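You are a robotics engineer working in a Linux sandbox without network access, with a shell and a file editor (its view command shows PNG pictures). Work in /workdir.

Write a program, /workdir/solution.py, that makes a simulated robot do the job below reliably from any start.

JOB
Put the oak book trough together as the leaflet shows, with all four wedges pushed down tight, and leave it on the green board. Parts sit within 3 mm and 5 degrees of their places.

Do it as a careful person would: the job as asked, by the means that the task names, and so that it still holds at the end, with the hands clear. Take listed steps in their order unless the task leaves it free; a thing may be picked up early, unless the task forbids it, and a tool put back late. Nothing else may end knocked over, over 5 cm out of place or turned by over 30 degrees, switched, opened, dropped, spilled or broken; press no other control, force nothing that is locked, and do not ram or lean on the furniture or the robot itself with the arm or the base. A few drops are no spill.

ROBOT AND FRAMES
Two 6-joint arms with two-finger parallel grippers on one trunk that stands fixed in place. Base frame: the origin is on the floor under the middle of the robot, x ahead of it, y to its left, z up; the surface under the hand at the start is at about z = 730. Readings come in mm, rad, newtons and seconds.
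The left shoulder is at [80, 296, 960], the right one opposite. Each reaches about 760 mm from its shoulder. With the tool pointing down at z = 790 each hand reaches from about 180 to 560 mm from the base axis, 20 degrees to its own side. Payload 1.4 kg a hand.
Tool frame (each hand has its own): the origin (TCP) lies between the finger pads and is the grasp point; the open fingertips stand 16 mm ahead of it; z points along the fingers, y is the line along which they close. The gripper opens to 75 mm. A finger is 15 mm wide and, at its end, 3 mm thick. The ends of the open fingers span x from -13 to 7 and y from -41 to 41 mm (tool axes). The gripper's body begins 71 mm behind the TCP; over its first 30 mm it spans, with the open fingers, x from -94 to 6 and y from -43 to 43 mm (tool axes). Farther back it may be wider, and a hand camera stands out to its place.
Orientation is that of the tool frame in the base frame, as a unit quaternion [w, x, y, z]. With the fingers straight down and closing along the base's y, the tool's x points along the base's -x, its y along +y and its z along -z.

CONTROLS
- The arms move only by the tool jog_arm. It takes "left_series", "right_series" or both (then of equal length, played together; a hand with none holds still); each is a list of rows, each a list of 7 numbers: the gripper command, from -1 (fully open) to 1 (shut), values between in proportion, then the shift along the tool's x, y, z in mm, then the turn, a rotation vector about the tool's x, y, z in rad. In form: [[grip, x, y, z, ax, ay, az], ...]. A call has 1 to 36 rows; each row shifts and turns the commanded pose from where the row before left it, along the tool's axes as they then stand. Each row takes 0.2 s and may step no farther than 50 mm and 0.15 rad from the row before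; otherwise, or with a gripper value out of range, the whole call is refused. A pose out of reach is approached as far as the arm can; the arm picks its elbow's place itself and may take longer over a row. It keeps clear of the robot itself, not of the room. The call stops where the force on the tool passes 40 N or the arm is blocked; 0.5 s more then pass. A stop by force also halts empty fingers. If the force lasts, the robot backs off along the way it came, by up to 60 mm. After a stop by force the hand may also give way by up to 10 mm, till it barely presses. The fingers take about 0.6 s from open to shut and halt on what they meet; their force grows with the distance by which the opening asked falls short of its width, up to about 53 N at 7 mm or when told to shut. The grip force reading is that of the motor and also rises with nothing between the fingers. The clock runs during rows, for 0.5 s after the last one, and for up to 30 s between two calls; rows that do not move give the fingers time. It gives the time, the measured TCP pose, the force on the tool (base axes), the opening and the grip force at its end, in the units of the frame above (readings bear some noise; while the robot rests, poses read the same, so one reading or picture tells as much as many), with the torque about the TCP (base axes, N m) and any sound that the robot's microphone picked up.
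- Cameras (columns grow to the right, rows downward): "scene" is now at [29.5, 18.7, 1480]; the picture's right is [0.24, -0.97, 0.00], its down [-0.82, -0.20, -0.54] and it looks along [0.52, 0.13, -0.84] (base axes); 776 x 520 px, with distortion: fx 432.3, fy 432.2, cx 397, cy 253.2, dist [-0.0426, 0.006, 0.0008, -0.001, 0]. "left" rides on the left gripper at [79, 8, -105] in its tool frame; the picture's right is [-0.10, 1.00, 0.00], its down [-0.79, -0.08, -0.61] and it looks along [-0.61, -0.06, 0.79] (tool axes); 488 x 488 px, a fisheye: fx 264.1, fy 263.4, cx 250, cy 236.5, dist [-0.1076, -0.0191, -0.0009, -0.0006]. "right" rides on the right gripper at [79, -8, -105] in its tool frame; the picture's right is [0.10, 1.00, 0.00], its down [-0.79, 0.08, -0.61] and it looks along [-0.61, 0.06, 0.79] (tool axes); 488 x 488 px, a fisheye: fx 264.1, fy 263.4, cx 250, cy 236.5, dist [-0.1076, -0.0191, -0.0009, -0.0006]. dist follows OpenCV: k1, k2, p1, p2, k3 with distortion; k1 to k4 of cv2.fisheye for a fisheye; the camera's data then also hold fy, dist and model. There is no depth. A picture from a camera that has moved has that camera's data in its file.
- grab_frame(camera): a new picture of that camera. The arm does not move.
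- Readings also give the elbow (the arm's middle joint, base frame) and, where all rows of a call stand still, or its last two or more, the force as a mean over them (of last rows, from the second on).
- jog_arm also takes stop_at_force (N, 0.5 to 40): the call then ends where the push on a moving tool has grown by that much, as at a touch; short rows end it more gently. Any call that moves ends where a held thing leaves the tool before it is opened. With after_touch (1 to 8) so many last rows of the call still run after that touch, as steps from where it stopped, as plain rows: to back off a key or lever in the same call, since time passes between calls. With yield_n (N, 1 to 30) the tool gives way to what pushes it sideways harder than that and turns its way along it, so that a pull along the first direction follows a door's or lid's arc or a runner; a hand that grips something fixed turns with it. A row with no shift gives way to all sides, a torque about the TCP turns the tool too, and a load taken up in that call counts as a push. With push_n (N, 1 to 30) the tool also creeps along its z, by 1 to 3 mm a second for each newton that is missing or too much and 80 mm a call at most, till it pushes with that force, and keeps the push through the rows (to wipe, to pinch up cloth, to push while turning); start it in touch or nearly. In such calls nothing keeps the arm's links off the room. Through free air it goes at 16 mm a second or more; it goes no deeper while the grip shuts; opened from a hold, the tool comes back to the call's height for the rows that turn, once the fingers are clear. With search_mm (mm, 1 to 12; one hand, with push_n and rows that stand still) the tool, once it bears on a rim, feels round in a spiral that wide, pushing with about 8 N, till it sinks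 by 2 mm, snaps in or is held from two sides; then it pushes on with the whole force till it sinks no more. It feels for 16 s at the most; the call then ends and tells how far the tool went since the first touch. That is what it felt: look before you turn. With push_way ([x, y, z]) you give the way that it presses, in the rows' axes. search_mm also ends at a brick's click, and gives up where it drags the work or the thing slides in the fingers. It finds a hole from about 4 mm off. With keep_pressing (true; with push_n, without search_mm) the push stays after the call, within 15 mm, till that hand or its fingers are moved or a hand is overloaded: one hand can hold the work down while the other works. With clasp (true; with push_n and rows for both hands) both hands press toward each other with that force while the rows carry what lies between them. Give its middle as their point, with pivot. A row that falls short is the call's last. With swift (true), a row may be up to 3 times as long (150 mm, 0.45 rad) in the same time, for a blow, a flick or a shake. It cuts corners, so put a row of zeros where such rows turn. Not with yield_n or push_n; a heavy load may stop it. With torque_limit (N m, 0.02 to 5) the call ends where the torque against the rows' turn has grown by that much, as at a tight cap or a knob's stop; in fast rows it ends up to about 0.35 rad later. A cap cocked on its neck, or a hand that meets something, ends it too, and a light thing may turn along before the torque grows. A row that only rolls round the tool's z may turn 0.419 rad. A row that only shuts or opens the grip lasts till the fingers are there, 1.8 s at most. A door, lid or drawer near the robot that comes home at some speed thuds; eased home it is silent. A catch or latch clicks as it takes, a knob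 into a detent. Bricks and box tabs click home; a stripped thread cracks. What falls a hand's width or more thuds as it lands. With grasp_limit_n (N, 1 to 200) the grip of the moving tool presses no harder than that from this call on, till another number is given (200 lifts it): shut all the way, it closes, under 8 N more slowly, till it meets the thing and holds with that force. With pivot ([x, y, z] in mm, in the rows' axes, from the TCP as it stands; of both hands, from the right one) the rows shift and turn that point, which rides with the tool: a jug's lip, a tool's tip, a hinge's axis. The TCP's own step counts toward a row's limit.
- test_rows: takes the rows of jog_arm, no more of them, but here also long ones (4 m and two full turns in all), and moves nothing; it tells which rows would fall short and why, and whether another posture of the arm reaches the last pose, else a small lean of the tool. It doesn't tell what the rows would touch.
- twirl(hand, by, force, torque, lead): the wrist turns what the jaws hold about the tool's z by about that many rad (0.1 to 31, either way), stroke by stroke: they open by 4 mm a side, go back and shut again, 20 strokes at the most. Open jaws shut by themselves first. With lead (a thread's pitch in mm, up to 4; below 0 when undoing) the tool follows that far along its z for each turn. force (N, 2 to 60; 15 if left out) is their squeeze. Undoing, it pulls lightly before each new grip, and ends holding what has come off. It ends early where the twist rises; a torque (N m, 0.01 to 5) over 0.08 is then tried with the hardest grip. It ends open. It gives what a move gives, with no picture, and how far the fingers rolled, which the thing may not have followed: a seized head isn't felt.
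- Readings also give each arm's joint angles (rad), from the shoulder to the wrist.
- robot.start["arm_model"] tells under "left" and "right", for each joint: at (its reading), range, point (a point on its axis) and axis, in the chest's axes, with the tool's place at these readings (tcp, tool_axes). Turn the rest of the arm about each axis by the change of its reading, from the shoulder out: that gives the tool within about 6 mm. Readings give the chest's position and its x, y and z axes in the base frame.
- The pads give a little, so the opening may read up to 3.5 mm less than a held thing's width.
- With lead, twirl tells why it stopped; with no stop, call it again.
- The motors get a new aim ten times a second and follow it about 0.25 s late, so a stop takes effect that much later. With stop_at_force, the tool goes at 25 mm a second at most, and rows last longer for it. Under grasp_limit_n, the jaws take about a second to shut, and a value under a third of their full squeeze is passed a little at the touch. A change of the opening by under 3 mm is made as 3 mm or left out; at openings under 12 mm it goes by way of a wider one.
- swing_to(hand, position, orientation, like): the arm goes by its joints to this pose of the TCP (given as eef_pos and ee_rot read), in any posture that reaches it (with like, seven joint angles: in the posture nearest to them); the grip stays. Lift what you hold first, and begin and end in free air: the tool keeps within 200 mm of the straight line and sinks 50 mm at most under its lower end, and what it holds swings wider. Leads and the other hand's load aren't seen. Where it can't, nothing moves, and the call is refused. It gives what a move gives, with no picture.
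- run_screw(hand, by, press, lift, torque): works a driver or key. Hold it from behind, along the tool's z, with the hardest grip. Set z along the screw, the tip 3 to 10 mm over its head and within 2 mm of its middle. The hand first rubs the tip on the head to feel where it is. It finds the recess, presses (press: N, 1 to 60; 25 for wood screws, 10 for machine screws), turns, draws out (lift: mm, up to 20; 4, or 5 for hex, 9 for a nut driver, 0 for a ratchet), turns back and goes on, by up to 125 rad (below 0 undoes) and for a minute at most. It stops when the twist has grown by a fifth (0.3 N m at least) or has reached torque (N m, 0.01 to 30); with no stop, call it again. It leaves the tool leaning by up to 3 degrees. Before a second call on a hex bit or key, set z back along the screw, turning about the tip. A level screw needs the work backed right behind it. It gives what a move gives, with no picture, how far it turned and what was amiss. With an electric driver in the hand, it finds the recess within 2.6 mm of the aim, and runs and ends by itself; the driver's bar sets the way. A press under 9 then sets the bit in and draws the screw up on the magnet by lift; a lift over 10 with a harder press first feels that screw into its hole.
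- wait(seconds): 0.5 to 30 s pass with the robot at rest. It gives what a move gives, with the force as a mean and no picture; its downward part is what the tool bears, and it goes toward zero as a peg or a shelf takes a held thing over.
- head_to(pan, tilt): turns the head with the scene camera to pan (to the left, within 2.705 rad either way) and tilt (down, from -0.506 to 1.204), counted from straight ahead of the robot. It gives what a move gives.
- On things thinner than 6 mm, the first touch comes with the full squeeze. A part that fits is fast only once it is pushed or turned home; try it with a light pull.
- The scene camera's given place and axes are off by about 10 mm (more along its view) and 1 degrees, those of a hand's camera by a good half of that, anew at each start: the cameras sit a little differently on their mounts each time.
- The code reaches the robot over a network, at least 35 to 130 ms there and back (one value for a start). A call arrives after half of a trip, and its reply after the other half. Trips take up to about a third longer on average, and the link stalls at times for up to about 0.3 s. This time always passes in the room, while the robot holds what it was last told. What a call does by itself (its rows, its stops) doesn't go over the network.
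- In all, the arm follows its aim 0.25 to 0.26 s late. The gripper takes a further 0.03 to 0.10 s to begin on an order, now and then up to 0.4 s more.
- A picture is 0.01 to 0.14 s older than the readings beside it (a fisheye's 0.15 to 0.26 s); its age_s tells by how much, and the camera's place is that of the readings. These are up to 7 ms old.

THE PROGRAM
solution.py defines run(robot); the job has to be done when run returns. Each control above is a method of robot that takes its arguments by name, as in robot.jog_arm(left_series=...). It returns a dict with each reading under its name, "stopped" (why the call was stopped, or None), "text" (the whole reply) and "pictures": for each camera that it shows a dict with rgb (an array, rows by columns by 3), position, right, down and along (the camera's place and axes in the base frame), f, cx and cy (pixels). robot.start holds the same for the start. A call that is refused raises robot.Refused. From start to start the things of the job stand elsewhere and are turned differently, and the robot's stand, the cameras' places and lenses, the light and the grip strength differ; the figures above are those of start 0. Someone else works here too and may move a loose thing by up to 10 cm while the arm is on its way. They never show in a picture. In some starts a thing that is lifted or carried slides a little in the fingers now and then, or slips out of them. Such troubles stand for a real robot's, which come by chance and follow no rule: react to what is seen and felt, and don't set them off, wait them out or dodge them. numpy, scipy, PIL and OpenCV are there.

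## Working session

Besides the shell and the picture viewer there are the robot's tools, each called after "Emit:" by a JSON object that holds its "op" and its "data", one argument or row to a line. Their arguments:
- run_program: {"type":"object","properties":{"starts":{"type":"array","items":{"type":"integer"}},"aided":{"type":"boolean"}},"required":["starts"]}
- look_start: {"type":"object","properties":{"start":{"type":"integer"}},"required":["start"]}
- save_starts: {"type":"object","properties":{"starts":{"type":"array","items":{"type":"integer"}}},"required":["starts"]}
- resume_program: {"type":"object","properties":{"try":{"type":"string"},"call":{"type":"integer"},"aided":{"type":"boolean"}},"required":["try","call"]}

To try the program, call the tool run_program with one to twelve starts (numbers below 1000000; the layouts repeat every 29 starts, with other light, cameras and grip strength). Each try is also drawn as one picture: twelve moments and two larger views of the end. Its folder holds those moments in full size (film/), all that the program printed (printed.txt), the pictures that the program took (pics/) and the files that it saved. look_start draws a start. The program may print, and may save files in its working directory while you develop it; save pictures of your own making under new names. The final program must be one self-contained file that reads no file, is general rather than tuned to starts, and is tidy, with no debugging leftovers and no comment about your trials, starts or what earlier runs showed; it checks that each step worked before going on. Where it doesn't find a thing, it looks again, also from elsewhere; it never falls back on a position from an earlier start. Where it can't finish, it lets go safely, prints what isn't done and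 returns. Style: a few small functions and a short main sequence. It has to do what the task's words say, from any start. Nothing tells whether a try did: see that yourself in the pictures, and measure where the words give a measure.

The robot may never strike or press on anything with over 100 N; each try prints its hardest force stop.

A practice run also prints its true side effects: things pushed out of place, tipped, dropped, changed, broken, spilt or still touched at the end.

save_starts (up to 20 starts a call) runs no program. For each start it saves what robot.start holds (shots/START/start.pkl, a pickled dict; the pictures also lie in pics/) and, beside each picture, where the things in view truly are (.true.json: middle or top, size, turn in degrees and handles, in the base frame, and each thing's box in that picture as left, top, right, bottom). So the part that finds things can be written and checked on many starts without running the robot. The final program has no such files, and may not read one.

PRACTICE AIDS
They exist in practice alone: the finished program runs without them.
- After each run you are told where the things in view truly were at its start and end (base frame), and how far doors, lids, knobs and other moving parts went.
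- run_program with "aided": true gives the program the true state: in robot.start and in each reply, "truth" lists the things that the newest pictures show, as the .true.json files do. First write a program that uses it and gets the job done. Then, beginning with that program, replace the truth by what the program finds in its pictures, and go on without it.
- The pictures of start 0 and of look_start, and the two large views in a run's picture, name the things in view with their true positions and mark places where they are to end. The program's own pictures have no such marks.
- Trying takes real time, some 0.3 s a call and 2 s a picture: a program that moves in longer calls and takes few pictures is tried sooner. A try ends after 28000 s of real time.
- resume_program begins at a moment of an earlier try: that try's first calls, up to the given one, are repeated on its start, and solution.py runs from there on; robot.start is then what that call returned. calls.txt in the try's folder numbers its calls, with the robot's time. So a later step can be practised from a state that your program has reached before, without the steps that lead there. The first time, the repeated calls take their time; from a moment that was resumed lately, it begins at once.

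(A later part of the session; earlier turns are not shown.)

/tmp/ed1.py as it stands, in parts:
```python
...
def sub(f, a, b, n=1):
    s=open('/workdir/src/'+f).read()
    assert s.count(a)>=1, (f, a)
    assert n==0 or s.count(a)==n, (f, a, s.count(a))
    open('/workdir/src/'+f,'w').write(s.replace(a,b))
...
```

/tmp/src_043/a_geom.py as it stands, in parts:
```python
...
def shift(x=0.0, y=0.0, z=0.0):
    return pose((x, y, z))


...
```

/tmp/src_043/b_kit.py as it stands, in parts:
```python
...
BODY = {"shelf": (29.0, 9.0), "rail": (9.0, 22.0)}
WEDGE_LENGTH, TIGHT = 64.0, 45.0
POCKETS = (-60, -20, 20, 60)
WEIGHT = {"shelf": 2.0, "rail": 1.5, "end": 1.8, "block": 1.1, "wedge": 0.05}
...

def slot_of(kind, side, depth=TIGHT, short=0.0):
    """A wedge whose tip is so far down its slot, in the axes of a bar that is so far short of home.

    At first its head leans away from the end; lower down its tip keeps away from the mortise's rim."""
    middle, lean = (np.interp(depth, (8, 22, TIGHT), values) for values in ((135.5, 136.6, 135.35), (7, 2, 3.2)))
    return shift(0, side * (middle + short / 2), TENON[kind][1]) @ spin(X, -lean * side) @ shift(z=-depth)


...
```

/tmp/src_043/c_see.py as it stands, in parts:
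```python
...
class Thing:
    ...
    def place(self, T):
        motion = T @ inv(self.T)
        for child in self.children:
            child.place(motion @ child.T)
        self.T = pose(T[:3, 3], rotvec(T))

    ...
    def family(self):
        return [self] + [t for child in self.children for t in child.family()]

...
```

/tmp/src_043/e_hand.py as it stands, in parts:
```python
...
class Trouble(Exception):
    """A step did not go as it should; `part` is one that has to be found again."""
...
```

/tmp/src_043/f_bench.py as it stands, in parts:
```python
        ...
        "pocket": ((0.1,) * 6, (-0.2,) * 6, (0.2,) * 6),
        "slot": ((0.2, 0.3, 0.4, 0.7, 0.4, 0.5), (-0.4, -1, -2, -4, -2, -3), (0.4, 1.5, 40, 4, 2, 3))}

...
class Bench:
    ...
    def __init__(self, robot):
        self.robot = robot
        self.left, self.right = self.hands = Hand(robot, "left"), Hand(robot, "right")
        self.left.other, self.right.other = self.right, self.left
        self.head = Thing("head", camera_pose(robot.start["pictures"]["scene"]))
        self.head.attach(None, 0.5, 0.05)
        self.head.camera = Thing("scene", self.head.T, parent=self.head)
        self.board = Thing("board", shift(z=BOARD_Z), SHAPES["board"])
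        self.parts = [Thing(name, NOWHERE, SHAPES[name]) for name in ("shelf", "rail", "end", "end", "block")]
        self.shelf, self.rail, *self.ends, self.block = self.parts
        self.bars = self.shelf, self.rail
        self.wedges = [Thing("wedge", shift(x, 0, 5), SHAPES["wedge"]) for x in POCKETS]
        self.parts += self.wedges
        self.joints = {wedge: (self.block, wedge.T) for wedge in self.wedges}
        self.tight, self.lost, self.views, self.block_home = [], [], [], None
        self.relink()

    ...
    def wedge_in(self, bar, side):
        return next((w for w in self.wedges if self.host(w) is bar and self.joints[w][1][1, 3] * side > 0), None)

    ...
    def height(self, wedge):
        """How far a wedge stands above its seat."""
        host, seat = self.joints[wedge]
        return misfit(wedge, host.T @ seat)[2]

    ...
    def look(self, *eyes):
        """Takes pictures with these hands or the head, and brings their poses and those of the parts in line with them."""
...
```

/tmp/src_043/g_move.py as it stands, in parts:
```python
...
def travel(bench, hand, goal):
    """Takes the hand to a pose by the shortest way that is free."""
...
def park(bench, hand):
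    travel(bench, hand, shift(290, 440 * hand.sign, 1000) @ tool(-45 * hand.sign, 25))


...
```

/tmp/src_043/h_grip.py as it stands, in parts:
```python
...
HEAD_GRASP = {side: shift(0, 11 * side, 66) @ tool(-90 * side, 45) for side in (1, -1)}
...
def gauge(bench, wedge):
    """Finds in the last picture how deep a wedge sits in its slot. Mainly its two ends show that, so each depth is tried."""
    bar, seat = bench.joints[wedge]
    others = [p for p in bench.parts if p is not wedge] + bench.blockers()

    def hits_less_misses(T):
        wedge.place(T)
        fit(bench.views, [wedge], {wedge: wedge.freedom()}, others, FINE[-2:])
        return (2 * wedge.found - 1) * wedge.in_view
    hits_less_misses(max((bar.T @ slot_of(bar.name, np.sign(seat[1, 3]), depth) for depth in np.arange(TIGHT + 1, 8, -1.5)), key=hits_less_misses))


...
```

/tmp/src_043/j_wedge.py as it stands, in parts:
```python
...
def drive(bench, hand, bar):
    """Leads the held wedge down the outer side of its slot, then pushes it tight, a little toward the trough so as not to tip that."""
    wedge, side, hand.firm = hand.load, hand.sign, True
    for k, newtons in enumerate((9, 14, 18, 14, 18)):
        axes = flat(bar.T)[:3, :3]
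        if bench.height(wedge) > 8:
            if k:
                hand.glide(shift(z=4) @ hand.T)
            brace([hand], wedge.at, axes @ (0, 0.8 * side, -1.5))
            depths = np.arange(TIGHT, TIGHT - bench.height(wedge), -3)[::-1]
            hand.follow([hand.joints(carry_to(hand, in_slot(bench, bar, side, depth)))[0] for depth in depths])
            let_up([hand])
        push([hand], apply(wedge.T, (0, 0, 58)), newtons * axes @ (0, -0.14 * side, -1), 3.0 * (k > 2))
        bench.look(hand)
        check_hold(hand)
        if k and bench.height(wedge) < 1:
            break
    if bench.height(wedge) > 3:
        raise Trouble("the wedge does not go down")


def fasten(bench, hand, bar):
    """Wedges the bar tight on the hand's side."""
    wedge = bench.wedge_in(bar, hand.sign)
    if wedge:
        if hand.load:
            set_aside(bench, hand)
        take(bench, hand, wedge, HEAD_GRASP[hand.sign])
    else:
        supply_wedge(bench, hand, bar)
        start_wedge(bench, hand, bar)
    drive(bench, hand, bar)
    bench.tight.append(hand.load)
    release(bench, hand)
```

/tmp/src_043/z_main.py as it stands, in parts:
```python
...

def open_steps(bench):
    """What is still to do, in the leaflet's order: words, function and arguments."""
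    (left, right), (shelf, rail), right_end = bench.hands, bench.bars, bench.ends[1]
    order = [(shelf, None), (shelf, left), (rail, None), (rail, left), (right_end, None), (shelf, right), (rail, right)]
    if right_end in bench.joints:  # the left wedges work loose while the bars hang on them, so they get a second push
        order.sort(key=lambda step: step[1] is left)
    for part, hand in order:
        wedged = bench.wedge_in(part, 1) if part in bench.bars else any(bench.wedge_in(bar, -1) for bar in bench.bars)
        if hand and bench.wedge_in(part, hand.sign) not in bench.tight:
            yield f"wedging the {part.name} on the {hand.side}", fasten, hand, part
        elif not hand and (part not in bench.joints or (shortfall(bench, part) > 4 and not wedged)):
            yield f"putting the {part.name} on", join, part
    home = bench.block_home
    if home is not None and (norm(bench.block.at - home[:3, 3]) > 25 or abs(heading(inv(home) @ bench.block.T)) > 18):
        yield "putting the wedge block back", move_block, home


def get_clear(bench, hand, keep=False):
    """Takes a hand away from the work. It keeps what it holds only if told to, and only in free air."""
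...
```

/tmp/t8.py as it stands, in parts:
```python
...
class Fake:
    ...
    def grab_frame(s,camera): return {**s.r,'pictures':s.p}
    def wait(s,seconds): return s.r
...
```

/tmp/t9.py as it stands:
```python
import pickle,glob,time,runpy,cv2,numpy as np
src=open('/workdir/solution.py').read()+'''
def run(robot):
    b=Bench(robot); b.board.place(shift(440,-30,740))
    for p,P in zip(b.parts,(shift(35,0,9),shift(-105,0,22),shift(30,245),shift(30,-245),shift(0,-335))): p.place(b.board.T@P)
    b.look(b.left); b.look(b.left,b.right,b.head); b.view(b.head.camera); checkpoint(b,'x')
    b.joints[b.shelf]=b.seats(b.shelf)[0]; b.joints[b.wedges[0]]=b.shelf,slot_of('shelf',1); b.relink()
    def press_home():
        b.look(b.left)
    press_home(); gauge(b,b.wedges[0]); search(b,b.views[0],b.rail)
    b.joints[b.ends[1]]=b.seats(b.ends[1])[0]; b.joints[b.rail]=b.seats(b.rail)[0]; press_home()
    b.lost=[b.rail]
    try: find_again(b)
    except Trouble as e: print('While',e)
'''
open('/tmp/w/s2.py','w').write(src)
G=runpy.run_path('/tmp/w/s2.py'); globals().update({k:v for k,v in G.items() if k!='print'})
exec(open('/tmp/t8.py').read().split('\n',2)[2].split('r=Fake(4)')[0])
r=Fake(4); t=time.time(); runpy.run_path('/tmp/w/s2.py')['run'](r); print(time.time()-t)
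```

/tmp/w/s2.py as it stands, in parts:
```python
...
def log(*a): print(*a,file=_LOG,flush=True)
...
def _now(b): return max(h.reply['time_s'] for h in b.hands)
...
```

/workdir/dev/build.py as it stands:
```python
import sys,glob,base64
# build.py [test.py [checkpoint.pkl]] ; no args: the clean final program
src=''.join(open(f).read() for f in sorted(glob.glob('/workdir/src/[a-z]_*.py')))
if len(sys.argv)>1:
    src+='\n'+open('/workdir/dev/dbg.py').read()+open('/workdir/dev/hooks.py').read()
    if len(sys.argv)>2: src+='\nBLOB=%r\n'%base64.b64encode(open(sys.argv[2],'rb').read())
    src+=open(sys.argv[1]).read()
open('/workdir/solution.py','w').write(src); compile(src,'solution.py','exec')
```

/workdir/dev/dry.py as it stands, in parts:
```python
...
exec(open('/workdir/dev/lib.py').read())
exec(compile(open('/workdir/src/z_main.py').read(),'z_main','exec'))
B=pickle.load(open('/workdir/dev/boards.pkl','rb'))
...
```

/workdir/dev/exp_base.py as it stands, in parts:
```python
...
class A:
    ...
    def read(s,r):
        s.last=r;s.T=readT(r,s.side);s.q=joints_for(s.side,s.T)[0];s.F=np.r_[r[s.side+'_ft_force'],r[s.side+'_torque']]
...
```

```bash
cd /workdir; python3 - <<'E'
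exec(open('/tmp/ed1.py').read())
sub('b_kit.py','WEDGE_LENGTH, TIGHT = 64.0, 45.0\n','WEDGE_LENGTH = 64.0\nTIGHT = {"shelf": 44.0, "rail": 47.0}  # how far down its slot a wedge\'s tip is when the wedge bears\n')
sub('b_kit.py','depth=TIGHT, short=0.0):','depth=None, short=0.0):')
sub('b_kit.py','    middle, lean = (np.interp(depth, (8, 22, TIGHT), values)','    depth = TIGHT[kind] if depth is None else depth\n    middle, lean = (np.interp(depth, (8, 22, 45), values)')
sub('h_grip.py','''    hits_less_misses(max((bar.T @ slot_of(bar.name, np.sign(seat[1, 3]), depth) for depth in np.arange(TIGHT + 1, 8, -1.5)), key=hits_less_misses))''',
'''    depths = np.arange(TIGHT[bar.name] + 1.5, 8, -1.5)
    hits_less_misses(max((bar.T @ slot_of(bar.name, np.sign(seat[1, 3]), depth) for depth in depths), key=hits_less_misses))''')
sub('j_wedge.py','depths = np.arange(TIGHT, TIGHT - bench.height(wedge), -3)[::-1]','depths = TIGHT[bar.name] - np.arange(0, bench.height(wedge), 3)[::-1]')
sub('j_wedge.py','if k and bench.height(wedge) < 1:','if k and bench.height(wedge) < 0.7:')
sub('j_wedge.py','if bench.height(wedge) > 3:','if bench.height(wedge) > 2:')
sub('f_bench.py','(-0.4, -1, -2, -4, -2, -3), (0.4, 1.5, 40, 4, 2, 3))}','(-0.4, -1, -2.5, -4, -2, -3), (0.4, 1.5, 40, 4, 2, 3))}')
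sub('f_bench.py','self.tight, self.lost, self.views, self.block_home = [], [], [], None','self.tight, self.lost, self.views, self.block_home, self.proven = [], [], [], None, False')
sub('j_wedge.py','''    bench.tight.append(hand.load)
''','''    bench.tight.append(hand.load)
    bench.proven = False
''')
sub('z_main.py','''        yield "putting the wedge block back", move_block, home
''','''        yield "putting the wedge block back", move_block, home
    if not bench.proven:
        yield "seeing that the trough holds", prove
''')
sub('z_main.py','''def open_steps(bench):''','''def prove(bench):
    """With the hands clear, gives the wedged wood some minutes to settle and sees that every part has stayed in its place."""
    for hand in bench.hands:
        get_clear(bench, hand)
    for _ in range(12):
        bench.robot.wait(seconds=30)
    bench.proven = True
    bench.look(bench.head)
    for part in bench.ends[0].family():
        if part.found < 0.3 and part.in_view > 20:
            raise Trouble(f"the {part.name} has not stayed in its place", part)


def open_steps(bench):''')
E
cat > /tmp/cap44.py <<'E'
CAP[:]=[2000,5]
def prove(bench):
    for hand in bench.hands:
        get_clear(bench, hand)
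    log('prove')
    if int(_now(bench)*10)%3==0:
        h=bench.left; w=bench.wedge_in(bench.rail,1)
        travel(bench,h,w.T@HEAD_GRASP[1]@shift(z=-30)); bench.look(h)
        for k in range(13):
            r=bench.robot.grab_frame(camera='left'); cv2.imwrite('creep%02d.png'%k,r['pictures']['left']['rgb'][:,:,::-1])
            log('CREEP',k,[(t.get('centre')) for t in (r['truth']['things'] if isinstance(r['truth'],dict) else r['truth']) if 'wedge' in t['name']])
            if k<12: t=_time.time(); bench.robot.wait(seconds=30); log('real',_time.time()-t)
        park(bench,h)
    else:
        for k in range(2):
            t=_time.time(); bench.robot.wait(seconds=30); log('real',_time.time()-t)
    bench.proven = True
    bench.look(bench.head)
    for part in bench.ends[0].family():
        if part.found < 0.3 and part.in_view > 20:
            raise Trouble(f"the {part.name} has not stayed in its place", part)
E
python3 dev/build.py /tmp/cap44.py; cd /tmp/w && timeout 500 python3 /tmp/t9.py 2>&1 | tail -5; cat /workdir/dev/dry.py | head -60
```

```text
4.569487571716309
# ideal-robot dry run: checks the planning for reach and collisions
exec(open('/workdir/dev/lib.py').read())
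exec(compile(open('/workdir/src/z_main.py').read(),'z_main','exec'))
B=pickle.load(open('/workdir/dev/boards.pkl','rb'))
V=len(sys.argv)==2
_print=print
def print(*a,**k):
    if a[0] in('Stopped:',) or str(a[0]).startswith(('While','Not done')): S['w'].append(' '.join(map(str,a)).upper())
    elif not str(a[0]).startswith('The trough'): _print(*a,**k)
class Dry:
    Refused=KeyError
    def __init__(s,k): s.start=pickle.load(open('/workdir/shots/%d/start.pkl'%k,'rb'))
S={}
def setq(h,q):
    h.q=np.array(q); h.place(h.pose_at(h.q))
    for s,f in h.fingers.items(): f.place(h.T@shift(y=s*h.opening/2))
def ctx():
    f=sys._getframe(2); n=[]
    while f:
        if f.f_code.co_name not in('glide','follow','<module>','run','<lambda>','settle','dry','assemble','fasten','supply_wedge'): n.append(f.f_code.co_name)
        f=f.f_back
    return '/'.join(n[::-1])
def reach(h,path): return min(min(joints_for(h.side,links(h.side,q)[-1])[1],(q-LOW).min(),(HIGH-q).min()) for q in path)
def follow(h,path):
    b=S['b']; c=ctx(); S['t']+=0.2*len(path)+0.9
    m=reach(h,path)
    skip=[]
    contact=not c.endswith('travel')
    if contact and h.load: skip=list(h.load.family())
    g=min(clearance(b,h,h.pose_at(q),skip=skip,alone=contact and 'hand_over' in c) for q in path)
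    if V: print('  %-50s %s n=%d reach %.2f gap %.1f'%(c,h.side[0],len(path),m,g),show(h.pose_at(path[-1]))[:3].round())
    if m<0.055: S['w'].append('%s %s reach %.2f'%(c,h.side[0],m))
    if g<(0.5 if c.endswith(('drive','release','take')) else 2.5 if contact else 4) and not (c.endswith('release') and len(path)==1) and not c.endswith('draw_wedge/take'): S['w'].append('%s %s gap %.1f'%(c,h.side[0],g))
    setq(h,path[-1])
    if 'event' in S: S['event'](b,h,c)
Hand.follow=follow
def play(aims):
  for h,path in aims.items():
    S['t']+=0.2*len(path)+0.7; m=reach(h,path)
    g=min((TRUNK.distance(c)-r).min() for c,r in (h.balls(links(h.side,q)[-1],h.opening) for q in path))
    if m<0.02 or g<3: S['w'].append('push %s reach %.2f trunk %.0f'%(h.side[0],m,g))
def glide(goals,step):
    for h,T in goals.items(): follow(h,[h.joints(P)[0] for P in between(h.T,T,step)])
_push=push
def push(hs,p,f,sway=0):
    _push(hs,p,f,sway)
    if sway: h=hs[0]; setq(h,h.joints(pose(4*f/norm(f))@h.T)[0])
def settle(h,T,*a,**k): S['t']+=2; follow(h,[h.joints(T)[0]])
Hand.settle=settle
def setop(h,mm):
    f=sys._getframe(1); S['t']+=1.2
    h.opening=max(mm,width_at(f.f_locals['part'],f.f_locals['grasp'])-1) if f.f_code.co_name=='take' else min(mm,75); setq(h,h.q)
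Hand.set_opening=setop
def look(b,*hands):
    b.relink(); S['t']+=0.7; S['p']+=len(hands); b.views=[None]
    for p in b.parts: p.found,p.in_view=1,50
    if b.ends[1] in b.joints and not b.left.load and not b.right.load:
        e=b.ends[0]; mo=flat(e.T)@inv(e.T); root=e.lineage()[-1]; root.place(mo@root.T); b.ends[1].place(e.T@seat_of('end'))
    return 1
Bench.look=look
```

```bash
cd /workdir; python3 - <<'E'
exec(open('/tmp/ed1.py').read())
sub('z_main.py','''    bench.proven = True
    bench.look(bench.head)
''','''    bench.look(bench.head)
''')
sub('z_main.py','''has not stayed in its place", part)
''','''has not stayed in its place", part)
    bench.proven = True
''')
E
python3 dev/build.py /tmp/cap44.py; cd /tmp/w && timeout 500 python3 /tmp/t9.py 2>&1 | tail -5; cd /workdir; export OMP_NUM_THREADS=1; timeout 300 python3 dev/dry.py 3 8 2>&1 | tail
```

```text
5.239229679107666
                                                                     ~~~^^^
  File "/workdir/dev/dry.py", line 81, in dry
    run(Dry(k))
    ~~~^^^^^^^^
  File "z_main", line 96, in run
  File "z_main", line 85, in assemble
  File "z_main", line 11, in prove
    Refused=KeyError
        ^^^^^^^^^^^^
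AttributeError: 'Dry' object has no attribute 'wait'
```

```bash
cd /workdir; sed -i 's/^    Refused=KeyError/    Refused=KeyError\n    def wait(s,seconds): pass/' dev/dry.py; export OMP_NUM_THREADS=1; timeout 300 python3 dev/dry.py 3 8 2>&1 | tail; python3 dev/build.py /tmp/cap44.py
```

```text
3 [432.  81.] t=792 pics=184 cpu=20 rail 28 drive/let_up l gap 2.5; drive/let_up r gap 2.5
8 [532.  78.] t=877 pics=206 cpu=22 rail 28 drive/let_up l gap 2.5; drive/let_up r gap 2.5
```

Emit:
{"op": "run_program", "data": {
  "starts": [151,152,153,154,155,156,157,158,159,160,161,162],
  "aided": true
}}

```text
start 151: the program ran to its end; ended at 780 s after 521 calls; force stops 0; side effects: none; picture: runs/044_start151/film.png
truly, at the start (base frame, mm): green board top [397.0, 122.0, 740.0], turned -90.0 degrees; trough shelf middle [432.0, 122.0, 749.0], turned -90.0 degrees; trough rail middle [292.0, 122.0, 762.0], turned -90.0 degrees; trough end middle [427.0, 367.0, 808.0], turned -90.0 degrees; dark wedge middle [338.0, -213.0, 777.0], turned -90.0 degrees; dark wedge middle [378.0, -213.0, 777.0], turned -90.0 degrees; trough end middle [428.0, -123.0, 808.0], turned -90.0 degrees; dark wedge middle [418.0, -213.0, 777.0], turned -90.0 degrees; dark wedge middle [458.0, -213.0, 777.0], turned -90.0 degrees; turned knob middle [525.0, -512.0, 923.0], turned -90.0 degrees; book trough parts board middle [397.0, 122.0, 735.0], turned -90.0 degrees; spindle middle [525.0, -559.0, 826.0], turned -90.0 degrees; top rail middle [525.0, -630.0, 896.0], turned -90.0 degrees; split spindle middle [514.0, -435.0, 812.0], turned -90.0 degrees; spindle middle [525.0, -606.0, 826.0], turned -90.0 degrees; spindle middle [525.0, -653.0, 826.0], turned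 -90.0 degrees
truly, at the end (base frame, mm): green board top [397.0, 122.0, 740.0], turned -90.0 degrees; trough shelf middle [325.0, 256.0, 767.0], turned -90.0 degrees; trough rail middle [391.0, 247.0, 828.0], turned -90.0 degrees; trough end middle [347.0, 370.0, 809.0], turned -90.0 degrees; dark wedge middle [326.0, 390.0, 779.0], turned -90.0 degrees; dark wedge middle [392.0, 380.0, 844.0], turned -90.0 degrees; trough end middle [433.0, -141.0, 749.0], turned -6.0 degrees; dark wedge middle [485.0, 296.0, 777.0], turned -114.0 degrees; dark wedge middle [521.0, 278.0, 778.0], turned -114.0 degrees; turned knob middle [525.0, -512.0, 923.0], turned -90.0 degrees; split spindle middle [514.0, -435.0, 812.0], turned -90.0 degrees; spindle middle [525.0, -559.0, 826.0], turned -90.0 degrees; top rail middle [525.0, -630.0, 896.0], turned -90.0 degrees; wedge block middle [467.0, 304.0, 755.0], turned -114.0 degrees; spindle middle [525.0, -606.0, 826.0], turned -90.0 degrees; split spindle middle [566.0, -435.0, 812.0], turned 10.0 degrees
While putting the shelf on: the end has slid in the left hand
While putting the end on: the end is not where it was
While putting the end on: the right hand cannot get at the end
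While putting the end on: the right hand cannot get at the end
While putting the end on: the right hand cannot get at the end
While putting the end on: the right hand cannot get at the end
cap

start 152: the program ran to its end; ended at 1205 s after 910 calls; force stops 0; side effects: trough wedge01 is still touched; picture: runs/044_start152/film.png
truly, at the start (base frame, mm): green board top [435.0, 4.0, 740.0], turned -89.0 degrees; trough shelf middle [470.0, 5.0, 749.0], turned -89.0 degrees; trough rail middle [330.0, 2.0, 762.0], turned -89.0 degrees; trough end middle [460.0, 250.0, 808.0], turned -89.0 degrees; dark wedge middle [381.0, -332.0, 777.0], turned -89.0 degrees; dark wedge middle [421.0, -331.0, 777.0], turned -89.0 degrees; trough end middle [469.0, -240.0, 808.0], turned -89.0 degrees; dark wedge middle [461.0, -330.0, 777.0], turned -89.0 degrees; dark wedge middle [501.0, -330.0, 777.0], turned -89.0 degrees; book trough parts board middle [435.0, 4.0, 735.0], turned -89.0 degrees; wedge block middle [441.0, -331.0, 755.0], turned -89.0 degrees; book trough leaflet middle [760.0, 54.0, 863.0], turned -78.0 degrees
truly, at the end (base frame, mm): green board top [435.0, 4.0, 740.0], turned -89.0 degrees; trough shelf middle [401.0, 46.0, 767.0], turned -81.0 degrees; trough rail middle [463.0, 43.0, 823.0], turned -84.0 degrees; trough end middle [404.0, 162.0, 809.0], turned -82.0 degrees; dark wedge middle [381.0, 178.0, 787.0], turned -82.0 degrees; dark wedge middle [451.0, 178.0, 923.0], turned -84.0 degrees; trough end middle [469.0, -240.0, 808.0], turned -89.0 degrees; dark wedge middle [442.0, -316.0, 778.0], turned -107.0 degrees; dark wedge middle [481.0, -326.0, 777.0], turned -109.0 degrees; book trough parts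 board middle [435.0, 4.0, 735.0], turned -89.0 degrees; wedge block middle [423.0, -309.0, 755.0], turned -107.0 degrees; book trough leaflet middle [760.0, 54.0, 863.0], turned -78.0 degrees; split spindle middle [564.0, -585.0, 812.0], turned -90.0 degrees; turned knob middle [575.0, -662.0, 923.0], turned -90.0 degrees; split spindle middle [616.0, -585.0, 812.0], turned 10.0 degrees; spindle block middle [590.0, -585.0, 741.0], turned -90.0 degrees
While putting the shelf on: the arm was stopped: stopped in row 4 (right hand): the held thing left the tool; the commanded pose is now the measured one
While wedging the shelf on the left: the arm was stopped: stopped in row 8 (right hand): the held thing left the tool; the commanded pose is now the measured one
While wedging the shelf on the left: the wedge does not go down
While wedging the rail on the left: the wedge has slid in the right hand
While wedging the rail on the left: the wedge does not enter
While wedging the rail on the left: the wedge does not enter
cap

start 153: the program ran to its end; ended at 968 s after 750 calls; force stops 0; side effects: none; picture: runs/044_start153/film.png
truly, at the start (base frame, mm): green board top [532.0, 78.0, 740.0], turned -90.0 degrees; trough shelf middle [567.0, 78.0, 749.0], turned -90.0 degrees; trough rail middle [427.0, 79.0, 762.0], turned -90.0 degrees; trough end middle [563.0, 323.0, 808.0], turned -90.0 degrees; dark wedge middle [470.0, -257.0, 777.0], turned -90.0 degrees; dark wedge middle [510.0, -257.0, 777.0], turned -90.0 degrees; trough end middle [561.0, -167.0, 808.0], turned -90.0 degrees; dark wedge middle [550.0, -257.0, 777.0], turned -90.0 degrees; dark wedge middle [590.0, -257.0, 777.0], turned -90.0 degrees; book trough parts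 board middle [532.0, 78.0, 735.0], turned -90.0 degrees; turned knob middle [675.0, -562.0, 923.0], turned -90.0 degrees; split spindle middle [664.0, -485.0, 812.0], turned -90.0 degrees; spindle middle [675.0, -610.0, 826.0], turned -90.0 degrees; top rail middle [675.0, -680.0, 896.0], turned -90.0 degrees; wedge block middle [530.0, -257.0, 755.0], turned -90.0 degrees; spindle middle [675.0, -657.0, 826.0], turned -90.0 degrees
truly, at the end (base frame, mm): green board top [532.0, 78.0, 740.0], turned -90.0 degrees; trough shelf middle [411.0, 42.0, 779.0], turned -92.0 degrees; trough rail middle [477.0, 39.0, 845.0], turned -92.0 degrees; trough end middle [436.0, 160.0, 808.0], turned -92.0 degrees; dark wedge middle [416.0, 176.0, 774.0], turned -92.0 degrees; dark wedge middle [482.0, 174.0, 840.0], turned -92.0 degrees; trough end middle [428.0, -78.0, 808.0], turned -92.0 degrees; dark wedge middle [406.0, -93.0, 776.0], turned -92.0 degrees; dark wedge middle [472.0, -95.0, 841.0], turned -92.0 degrees; wedge block middle [524.0, -255.0, 755.0], turned -90.0 degrees; turned knob middle [675.0, -562.0, 923.0], turned -90.0 degrees; split spindle middle [664.0, -485.0, 812.0], turned -90.0 degrees
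The trough is together and wedged.

start 154: the program ran to its end; ended at 1020 s after 860 calls; force stops 0; side effects: none; picture: runs/044_start154/film.png
truly, at the start (base frame, mm): green board top [424.0, 135.0, 740.0], turned -89.0 degrees; trough shelf middle [459.0, 135.0, 749.0], turned -89.0 degrees; trough rail middle [319.0, 132.0, 762.0], turned -89.0 degrees; trough end middle [449.0, 380.0, 808.0], turned -89.0 degrees; dark wedge middle [372.0, -202.0, 777.0], turned -89.0 degrees; dark wedge middle [411.0, -201.0, 777.0], turned -89.0 degrees; trough end middle [459.0, -110.0, 808.0], turned -89.0 degrees; dark wedge middle [451.0, -200.0, 777.0], turned -89.0 degrees; dark wedge middle [491.0, -199.0, 777.0], turned -89.0 degrees; book trough parts board middle [424.0, 135.0, 735.0], turned -89.0 degrees; turned knob middle [575.0, -562.0, 923.0], turned -90.0 degrees; split spindle middle [564.0, -485.0, 812.0], turned -90.0 degrees; wedge block middle [431.0, -200.0, 755.0], turned -89.0 degrees; spindle middle [575.0, -609.0, 826.0], turned -90.0 degrees; split spindle middle [616.0, -485.0, 812.0], turned 10.0 degrees; spindle block middle [590.0, -485.0, 741.0], turned -90.0 degrees
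truly, at the end (base frame, mm): green board top [424.0, 135.0, 740.0], turned -89.0 degrees; trough shelf middle [333.0, 124.0, 779.0], turned -84.0 degrees; trough rail middle [399.0, 131.0, 845.0], turned -84.0 degrees; trough end middle [341.0, 245.0, 808.0], turned -84.0 degrees; dark wedge middle [319.0, 258.0, 776.0], turned -84.0 degrees; dark wedge middle [385.0, 265.0, 842.0], turned -84.0 degrees; trough end middle [367.0, 8.0, 808.0], turned -84.0 degrees; dark wedge middle [347.0, -10.0, 776.0], turned -84.0 degrees; dark wedge middle [413.0, -3.0, 841.0], turned -84.0 degrees; turned knob middle [575.0, -562.0, 923.0], turned -90.0 degrees; split spindle middle [564.0, -485.0, 812.0], turned -90.0 degrees; wedge block middle [432.0, -198.0, 755.0], turned -97.0 degrees; split spindle middle [616.0, -485.0, 812.0], turned 10.0 degrees; spindle middle [575.0, -609.0, 826.0], turned -90.0 degrees; top rail middle [575.0, -680.0, 896.0], turned -90.0 degrees; spindle block middle [590.0, -485.0, 741.0], turned -90.0 degrees
While wedging the shelf on the right: the wedge does not go down
While wedging the rail on the right: the wedge does not go down
While wedging the shelf on the left: the left hand cannot reach its place
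While wedging the shelf on the left: the left hand cannot reach its place
While wedging the shelf on the left: the left hand cannot reach its place
While wedging the shelf on the left: the left hand cannot reach its place
cap

start 155: the program ran to its end; ended at 1125 s after 867 calls; force stops 0; side effects: none; picture: runs/044_start155/film.png
truly, at the start (base frame, mm): green board top [437.0, 39.0, 740.0], turned -89.0 degrees; trough shelf middle [472.0, 39.0, 749.0], turned -89.0 degrees; trough rail middle [332.0, 38.0, 762.0], turned -89.0 degrees; trough end middle [464.0, 284.0, 808.0], turned -89.0 degrees; dark wedge middle [381.0, -297.0, 777.0], turned -89.0 degrees; dark wedge middle [421.0, -296.0, 777.0], turned -89.0 degrees; trough end middle [470.0, -206.0, 808.0], turned -89.0 degrees; dark wedge middle [461.0, -296.0, 777.0], turned -89.0 degrees; dark wedge middle [501.0, -295.0, 777.0], turned -89.0 degrees; turned knob middle [575.0, -662.0, 923.0], turned -90.0 degrees; split spindle middle [564.0, -585.0, 812.0], turned -90.0 degrees; book trough parts board middle [437.0, 39.0, 735.0], turned -89.0 degrees; spindle middle [575.0, -710.0, 826.0], turned -90.0 degrees; split spindle middle [616.0, -585.0, 812.0], turned 10.0 degrees; wedge block middle [441.0, -296.0, 755.0], turned -89.0 degrees; spindle block middle [590.0, -585.0, 741.0], turned -90.0 degrees
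truly, at the end (base frame, mm): green board top [437.0, 39.0, 740.0], turned -89.0 degrees; trough shelf middle [354.0, 87.0, 779.0], turned -82.0 degrees; trough rail middle [419.0, 95.0, 845.0], turned -82.0 degrees; trough end middle [359.0, 207.0, 808.0], turned -83.0 degrees; dark wedge middle [336.0, 220.0, 774.0], turned -83.0 degrees; dark wedge middle [401.0, 228.0, 840.0], turned -83.0 degrees; trough end middle [390.0, -29.0, 808.0], turned -82.0 degrees; dark wedge middle [371.0, -47.0, 776.0], turned -82.0 degrees; dark wedge middle [437.0, -38.0, 841.0], turned -82.0 degrees; wedge block middle [438.0, -298.0, 755.0], turned -90.0 degrees; split spindle middle [564.0, -585.0, 812.0], turned -90.0 degrees; turned knob middle [575.0, -662.0, 923.0], turned -90.0 degrees; split spindle middle [616.0, -585.0, 812.0], turned 10.0 degrees; spindle block middle [590.0, -585.0, 741.0], turned -90.0 degrees; spindle middle [575.0, -710.0, 826.0], turned -90.0 degrees
While wedging the rail on the left: the wedge does not go down
While wedging the shelf on the right: the wedge does not enter
The trough is together and wedged.

start 156: the program ran to its end; ended at 1434 s after 838 calls; force stops 0; side effects: none; picture: runs/044_start156/film.png
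truly, at the start (base frame, mm): green board top [530.0, 100.0, 740.0], turned -90.0 degrees; trough shelf middle [565.0, 100.0, 749.0], turned -90.0 degrees; trough rail middle [425.0, 100.0, 762.0], turned -90.0 degrees; trough end middle [560.0, 345.0, 808.0], turned -90.0 degrees; dark wedge middle [470.0, -235.0, 777.0], turned -90.0 degrees; dark wedge middle [510.0, -235.0, 777.0], turned -90.0 degrees; trough end middle [560.0, -145.0, 808.0], turned -90.0 degrees; dark wedge middle [550.0, -235.0, 777.0], turned -90.0 degrees; dark wedge middle [590.0, -235.0, 777.0], turned -90.0 degrees; turned knob middle [675.0, -562.0, 923.0], turned -90.0 degrees; split spindle middle [664.0, -485.0, 812.0], turned -90.0 degrees; spindle middle [675.0, -609.0, 826.0], turned -90.0 degrees; top rail middle [675.0, -680.0, 896.0], turned -90.0 degrees; spindle middle [675.0, -656.0, 826.0], turned -90.0 degrees; wedge block middle [530.0, -235.0, 755.0], turned -90.0 degrees; spindle middle [675.0, -703.0, 826.0], turned -90.0 degrees
truly, at the end (base frame, mm): green board top [530.0, 100.0, 740.0], turned -90.0 degrees; trough shelf middle [409.0, 41.0, 779.0], turned -91.0 degrees; trough rail middle [475.0, 40.0, 845.0], turned -91.0 degrees; trough end middle [432.0, 160.0, 808.0], turned -91.0 degrees; dark wedge middle [412.0, 176.0, 774.0], turned -91.0 degrees; dark wedge middle [478.0, 174.0, 840.0], turned -92.0 degrees; trough end middle [427.0, -78.0, 808.0], turned -91.0 degrees; dark wedge middle [405.0, -93.0, 776.0], turned -91.0 degrees; dark wedge middle [471.0, -94.0, 841.0], turned -91.0 degrees; wedge block middle [524.0, -237.0, 755.0], turned -90.0 degrees; turned knob middle [675.0, -562.0, 923.0], turned -90.0 degrees; split spindle middle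 [664.0, -485.0, 812.0], turned -90.0 degrees
While putting the end on: the end has slid in the left hand
The trough is together and wedged.

start 157: the program ran to its end; ended at 1311 s after 761 calls; force stops 0; side effects: none; picture: runs/044_start157/film.png
truly, at the start (base frame, mm): green board top [442.0, -38.0, 740.0], turned -91.0 degrees; trough shelf middle [477.0, -38.0, 749.0], turned -91.0 degrees; trough rail middle [337.0, -36.0, 762.0], turned -91.0 degrees; trough end middle [476.0, 207.0, 808.0], turned -91.0 degrees; dark wedge middle [377.0, -372.0, 777.0], turned -91.0 degrees; dark wedge middle [417.0, -373.0, 777.0], turned -91.0 degrees; trough end middle [468.0, -283.0, 808.0], turned -91.0 degrees; dark wedge middle [457.0, -373.0, 777.0], turned -91.0 degrees; dark wedge middle [497.0, -374.0, 777.0], turned -91.0 degrees; wedge block middle [437.0, -373.0, 755.0], turned -91.0 degrees; book trough parts board middle [442.0, -38.0, 735.0], turned -91.0 degrees; split spindle middle [564.0, -585.0, 812.0], turned -90.0 degrees; split spindle middle [616.0, -585.0, 812.0], turned 10.0 degrees; turned knob middle [575.0, -662.0, 923.0], turned -90.0 degrees; spindle block middle [590.0, -585.0, 741.0], turned -90.0 degrees
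truly, at the end (base frame, mm): green board top [442.0, -38.0, 740.0], turned -91.0 degrees; trough shelf middle [382.0, 36.0, 779.0], turned -93.0 degrees; trough rail middle [448.0, 32.0, 845.0], turned -93.0 degrees; trough end middle [410.0, 153.0, 808.0], turned -93.0 degrees; dark wedge middle [389.0, 170.0, 774.0], turned -93.0 degrees; dark wedge middle [455.0, 166.0, 840.0], turned -93.0 degrees; trough end middle [396.0, -84.0, 808.0], turned -93.0 degrees; dark wedge middle [374.0, -99.0, 776.0], turned -93.0 degrees; dark wedge middle [440.0, -102.0, 841.0], turned -93.0 degrees; wedge block middle [436.0, -372.0, 755.0], turned -91.0 degrees; split spindle middle [564.0, -585.0, 812.0], turned -90.0 degrees; turned knob middle [575.0, -662.0, 923.0], turned -90.0 degrees; split spindle middle [616.0, -585.0, 812.0], turned 10.0 degrees; spindle block middle [590.0, -585.0, 741.0], turned -90.0 degrees; spindle middle [575.0, -710.0, 826.0], turned -90.0 degrees
The trough is together and wedged.

start 158: the program ran to its end; ended at 909 s after 671 calls; force stops 0; side effects: none; picture: runs/044_start158/film.png
truly, at the start (base frame, mm): green board top [433.0, 46.0, 740.0], turned -90.0 degrees; trough shelf middle [468.0, 46.0, 749.0], turned -90.0 degrees; trough rail middle [328.0, 45.0, 762.0], turned -90.0 degrees; trough end middle [462.0, 291.0, 808.0], turned -90.0 degrees; dark wedge middle [376.0, -290.0, 777.0], turned -90.0 degrees; dark wedge middle [416.0, -290.0, 777.0], turned -90.0 degrees; trough end middle [465.0, -199.0, 808.0], turned -90.0 degrees; dark wedge middle [456.0, -289.0, 777.0], turned -90.0 degrees; dark wedge middle [496.0, -289.0, 777.0], turned -90.0 degrees; book trough parts board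 middle [433.0, 46.0, 735.0], turned -90.0 degrees; turned knob middle [575.0, -562.0, 923.0], turned -90.0 degrees; wedge block middle [436.0, -289.0, 755.0], turned -90.0 degrees; split spindle middle [564.0, -485.0, 812.0], turned -90.0 degrees; spindle middle [575.0, -610.0, 826.0], turned -90.0 degrees; top rail middle [575.0, -680.0, 896.0], turned -90.0 degrees; spindle middle [575.0, -657.0, 826.0], turned -90.0 degrees
truly, at the end (base frame, mm): green board top [433.0, 45.0, 740.0], turned -90.0 degrees; trough shelf middle [344.0, 1.0, 779.0], turned -91.0 degrees; trough rail middle [410.0, -1.0, 845.0], turned -91.0 degrees; trough end middle [368.0, 119.0, 808.0], turned -91.0 degrees; dark wedge middle [347.0, 135.0, 775.0], turned -91.0 degrees; dark wedge middle [414.0, 133.0, 840.0], turned -92.0 degrees; trough end middle [363.0, -119.0, 808.0], turned -91.0 degrees; dark wedge middle [341.0, -134.0, 776.0], turned -91.0 degrees; dark wedge middle [407.0, -135.0, 841.0], turned -91.0 degrees; turned knob middle [575.0, -562.0, 923.0], turned -90.0 degrees; wedge block middle [436.0, -273.0, 755.0], turned -97.0 degrees; split spindle middle [564.0, -485.0, 812.0], turned -90.0 degrees; spindle middle [575.0, -610.0, 826.0], turned -90.0 degrees; split spindle middle [616.0, -485.0, 812.0], turned 10.0 degrees; top rail middle [575.0, -680.0, 896.0], turned -90.0 degrees; spindle middle [575.0, -657.0, 826.0], turned -90.0 degrees
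The trough is together and wedged.

start 159: the program ran to its end; ended at 1264 s after 799 calls; force stops 0; side effects: none; picture: runs/044_start159/film.png
truly, at the start (base frame, mm): green board top [436.0, 107.0, 740.0], turned -89.0 degrees; trough shelf middle [471.0, 107.0, 749.0], turned -89.0 degrees; trough rail middle [331.0, 104.0, 762.0], turned -89.0 degrees; trough end middle [460.0, 352.0, 808.0], turned -89.0 degrees; dark wedge middle [385.0, -230.0, 777.0], turned -89.0 degrees; dark wedge middle [424.0, -229.0, 777.0], turned -89.0 degrees; trough end middle [472.0, -138.0, 808.0], turned -89.0 degrees; dark wedge middle [464.0, -228.0, 777.0], turned -89.0 degrees; dark wedge middle [504.0, -227.0, 777.0], turned -89.0 degrees; book trough parts board middle [436.0, 107.0, 735.0], turned -89.0 degrees; turned knob middle [575.0, -612.0, 923.0], turned -90.0 degrees; split spindle middle [564.0, -535.0, 812.0], turned -90.0 degrees; wedge block middle [444.0, -228.0, 755.0], turned -89.0 degrees; split spindle middle [616.0, -535.0, 812.0], turned 10.0 degrees; spindle middle [575.0, -659.0, 826.0], turned -90.0 degrees; spindle block middle [590.0, -535.0, 741.0], turned -90.0 degrees
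truly, at the end (base frame, mm): green board top [436.0, 106.0, 740.0], turned -89.0 degrees; trough shelf middle [351.0, 49.0, 779.0], turned -91.0 degrees; trough rail middle [416.0, 48.0, 845.0], turned -91.0 degrees; trough end middle [373.0, 167.0, 808.0], turned -91.0 degrees; dark wedge middle [353.0, 183.0, 774.0], turned -91.0 degrees; dark wedge middle [418.0, 182.0, 840.0], turned -91.0 degrees; trough end middle [370.0, -70.0, 808.0], turned -91.0 degrees; dark wedge middle [349.0, -86.0, 776.0], turned -91.0 degrees; dark wedge middle [414.0, -87.0, 842.0], turned -91.0 degrees; turned knob middle [575.0, -612.0, 923.0], turned -90.0 degrees; split spindle middle [564.0, -535.0, 812.0], turned -90.0 degrees; wedge block middle [448.0, -233.0, 755.0], turned -95.0 degrees; split spindle middle [616.0, -535.0, 812.0], turned 10.0 degrees; spindle middle [575.0, -659.0, 826.0], turned -90.0 degrees; spindle block middle [590.0, -535.0, 741.0], turned -90.0 degrees; top rail middle [575.0, -730.0, 896.0], turned -90.0 degrees
The trough is together and wedged.

start 160: the program ran to its end; ended at 855 s after 619 calls; force stops 0; side effects: none; picture: runs/044_start160/film.png
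truly, at the start (base frame, mm): green board top [382.0, 92.0, 740.0], turned -89.0 degrees; trough shelf middle [417.0, 93.0, 749.0], turned -89.0 degrees; trough rail middle [277.0, 90.0, 762.0], turned -89.0 degrees; trough end middle [406.0, 338.0, 808.0], turned -89.0 degrees; dark wedge middle [329.0, -244.0, 777.0], turned -89.0 degrees; dark wedge middle [369.0, -243.0, 777.0], turned -89.0 degrees; trough end middle [417.0, -152.0, 808.0], turned -89.0 degrees; dark wedge middle [409.0, -242.0, 777.0], turned -89.0 degrees; dark wedge middle [449.0, -241.0, 777.0], turned -89.0 degrees; turned knob middle [525.0, -562.0, 923.0], turned -90.0 degrees; book trough parts board middle [382.0, 92.0, 735.0], turned -89.0 degrees; split spindle middle [514.0, -485.0, 812.0], turned -90.0 degrees; spindle middle [525.0, -610.0, 826.0], turned -90.0 degrees; top rail middle [525.0, -680.0, 896.0], turned -90.0 degrees; spindle middle [525.0, -657.0, 826.0], turned -90.0 degrees; split spindle middle [566.0, -485.0, 812.0], turned 10.0 degrees
truly, at the end (base frame, mm): trough shelf middle [345.0, 53.0, 779.0], turned -90.0 degrees; trough rail middle [411.0, 53.0, 845.0], turned -90.0 degrees; trough end middle [366.0, 172.0, 808.0], turned -90.0 degrees; dark wedge middle [344.0, 187.0, 774.0], turned -90.0 degrees; dark wedge middle [410.0, 188.0, 840.0], turned -90.0 degrees; trough end middle [366.0, -66.0, 808.0], turned -90.0 degrees; dark wedge middle [345.0, -81.0, 776.0], turned -90.0 degrees; dark wedge middle [411.0, -81.0, 841.0], turned -90.0 degrees; turned knob middle [525.0, -562.0, 923.0], turned -90.0 degrees; split spindle middle [514.0, -485.0, 812.0], turned -90.0 degrees; wedge block middle [391.0, -249.0, 755.0], turned -96.0 degrees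; spindle middle [525.0, -610.0, 826.0], turned -90.0 degrees; split spindle middle [566.0, -485.0, 812.0], turned 10.0 degrees; top rail middle [525.0, -680.0, 896.0], turned -90.0 degrees; spindle middle [525.0, -657.0, 826.0], turned -90.0 degrees; spindle block middle [540.0, -485.0, 741.0], turned -90.0 degrees
The trough is together and wedged.

start 161: the program ran to its end; ended at 912 s after 723 calls; force stops 0; side effects: none; picture: runs/044_start161/film.png
truly, at the start (base frame, mm): green board top [483.0, 5.0, 740.0], turned -89.0 degrees; trough shelf middle [518.0, 6.0, 749.0], turned -89.0 degrees; trough rail middle [378.0, 2.0, 762.0], turned -89.0 degrees; trough end middle [508.0, 250.0, 808.0], turned -89.0 degrees; dark wedge middle [431.0, -331.0, 777.0], turned -89.0 degrees; dark wedge middle [471.0, -331.0, 777.0], turned -89.0 degrees; trough end middle [519.0, -240.0, 808.0], turned -89.0 degrees; dark wedge middle [511.0, -330.0, 777.0], turned -89.0 degrees; dark wedge middle [551.0, -329.0, 777.0], turned -89.0 degrees; book trough parts board middle [483.0, 5.0, 735.0], turned -89.0 degrees; turned knob middle [625.0, -662.0, 923.0], turned -90.0 degrees; split spindle middle [614.0, -585.0, 812.0], turned -90.0 degrees; wedge block middle [491.0, -330.0, 755.0], turned -89.0 degrees; spindle middle [625.0, -710.0, 826.0], turned -90.0 degrees; top rail middle [625.0, -780.0, 896.0], turned -90.0 degrees; split spindle middle [666.0, -585.0, 812.0], turned 10.0 degrees
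truly, at the end (base frame, mm): green board top [483.0, 5.0, 740.0], turned -89.0 degrees; trough shelf middle [377.0, 45.0, 779.0], turned -90.0 degrees; trough rail middle [443.0, 45.0, 845.0], turned -90.0 degrees; trough end middle [398.0, 164.0, 808.0], turned -90.0 degrees; dark wedge middle [376.0, 179.0, 774.0], turned -90.0 degrees; dark wedge middle [442.0, 179.0, 840.0], turned -90.0 degrees; trough end middle [398.0, -74.0, 808.0], turned -90.0 degrees; dark wedge middle [376.0, -90.0, 776.0], turned -90.0 degrees; dark wedge middle [442.0, -90.0, 842.0], turned -90.0 degrees; wedge block middle [485.0, -330.0, 755.0], turned -89.0 degrees; split spindle middle [614.0, -585.0, 812.0], turned -90.0 degrees; turned knob middle [625.0, -662.0, 923.0], turned -90.0 degrees
The trough is together and wedged.

start 162: the program ran to its end; ended at 968 s after 734 calls; force stops 0; side effects: none; picture: runs/044_start162/film.png
truly, at the start (base frame, mm): green board top [527.0, 101.0, 740.0], turned -89.0 degrees; trough shelf middle [562.0, 102.0, 749.0], turned -89.0 degrees; trough rail middle [422.0, 100.0, 762.0], turned -89.0 degrees; trough end middle [554.0, 347.0, 808.0], turned -89.0 degrees; dark wedge middle [471.0, -234.0, 777.0], turned -89.0 degrees; dark wedge middle [511.0, -234.0, 777.0], turned -89.0 degrees; trough end middle [560.0, -143.0, 808.0], turned -89.0 degrees; dark wedge middle [551.0, -233.0, 777.0], turned -89.0 degrees; dark wedge middle [591.0, -233.0, 777.0], turned -89.0 degrees; turned knob middle [675.0, -612.0, 923.0], turned -90.0 degrees; split spindle middle [664.0, -535.0, 812.0], turned -90.0 degrees; spindle middle [675.0, -660.0, 826.0], turned -90.0 degrees; wedge block middle [531.0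, -234.0, 755.0], turned -89.0 degrees; top rail middle [675.0, -730.0, 896.0], turned -90.0 degrees; split spindle middle [716.0, -535.0, 812.0], turned 10.0 degrees; spindle middle [675.0, -707.0, 826.0], turned -90.0 degrees
truly, at the end (base frame, mm): green board top [527.0, 101.0, 740.0], turned -89.0 degrees; trough shelf middle [408.0, 63.0, 779.0], turned -91.0 degrees; trough rail middle [474.0, 61.0, 845.0], turned -91.0 degrees; trough end middle [432.0, 181.0, 808.0], turned -91.0 degrees; dark wedge middle [411.0, 197.0, 775.0], turned -91.0 degrees; dark wedge middle [477.0, 195.0, 840.0], turned -92.0 degrees; trough end middle [426.0, -57.0, 808.0], turned -91.0 degrees; dark wedge middle [404.0, -72.0, 776.0], turned -91.0 degrees; dark wedge middle [470.0, -73.0, 841.0], turned -91.0 degrees; wedge block middle [528.0, -233.0, 755.0], turned -89.0 degrees; turned knob middle [675.0, -612.0, 923.0], turned -90.0 degrees; split spindle middle [664.0, -535.0, 812.0], turned -90.0 degrees
While putting the shelf on: the shelf has moved
The trough is together and wedged.
```

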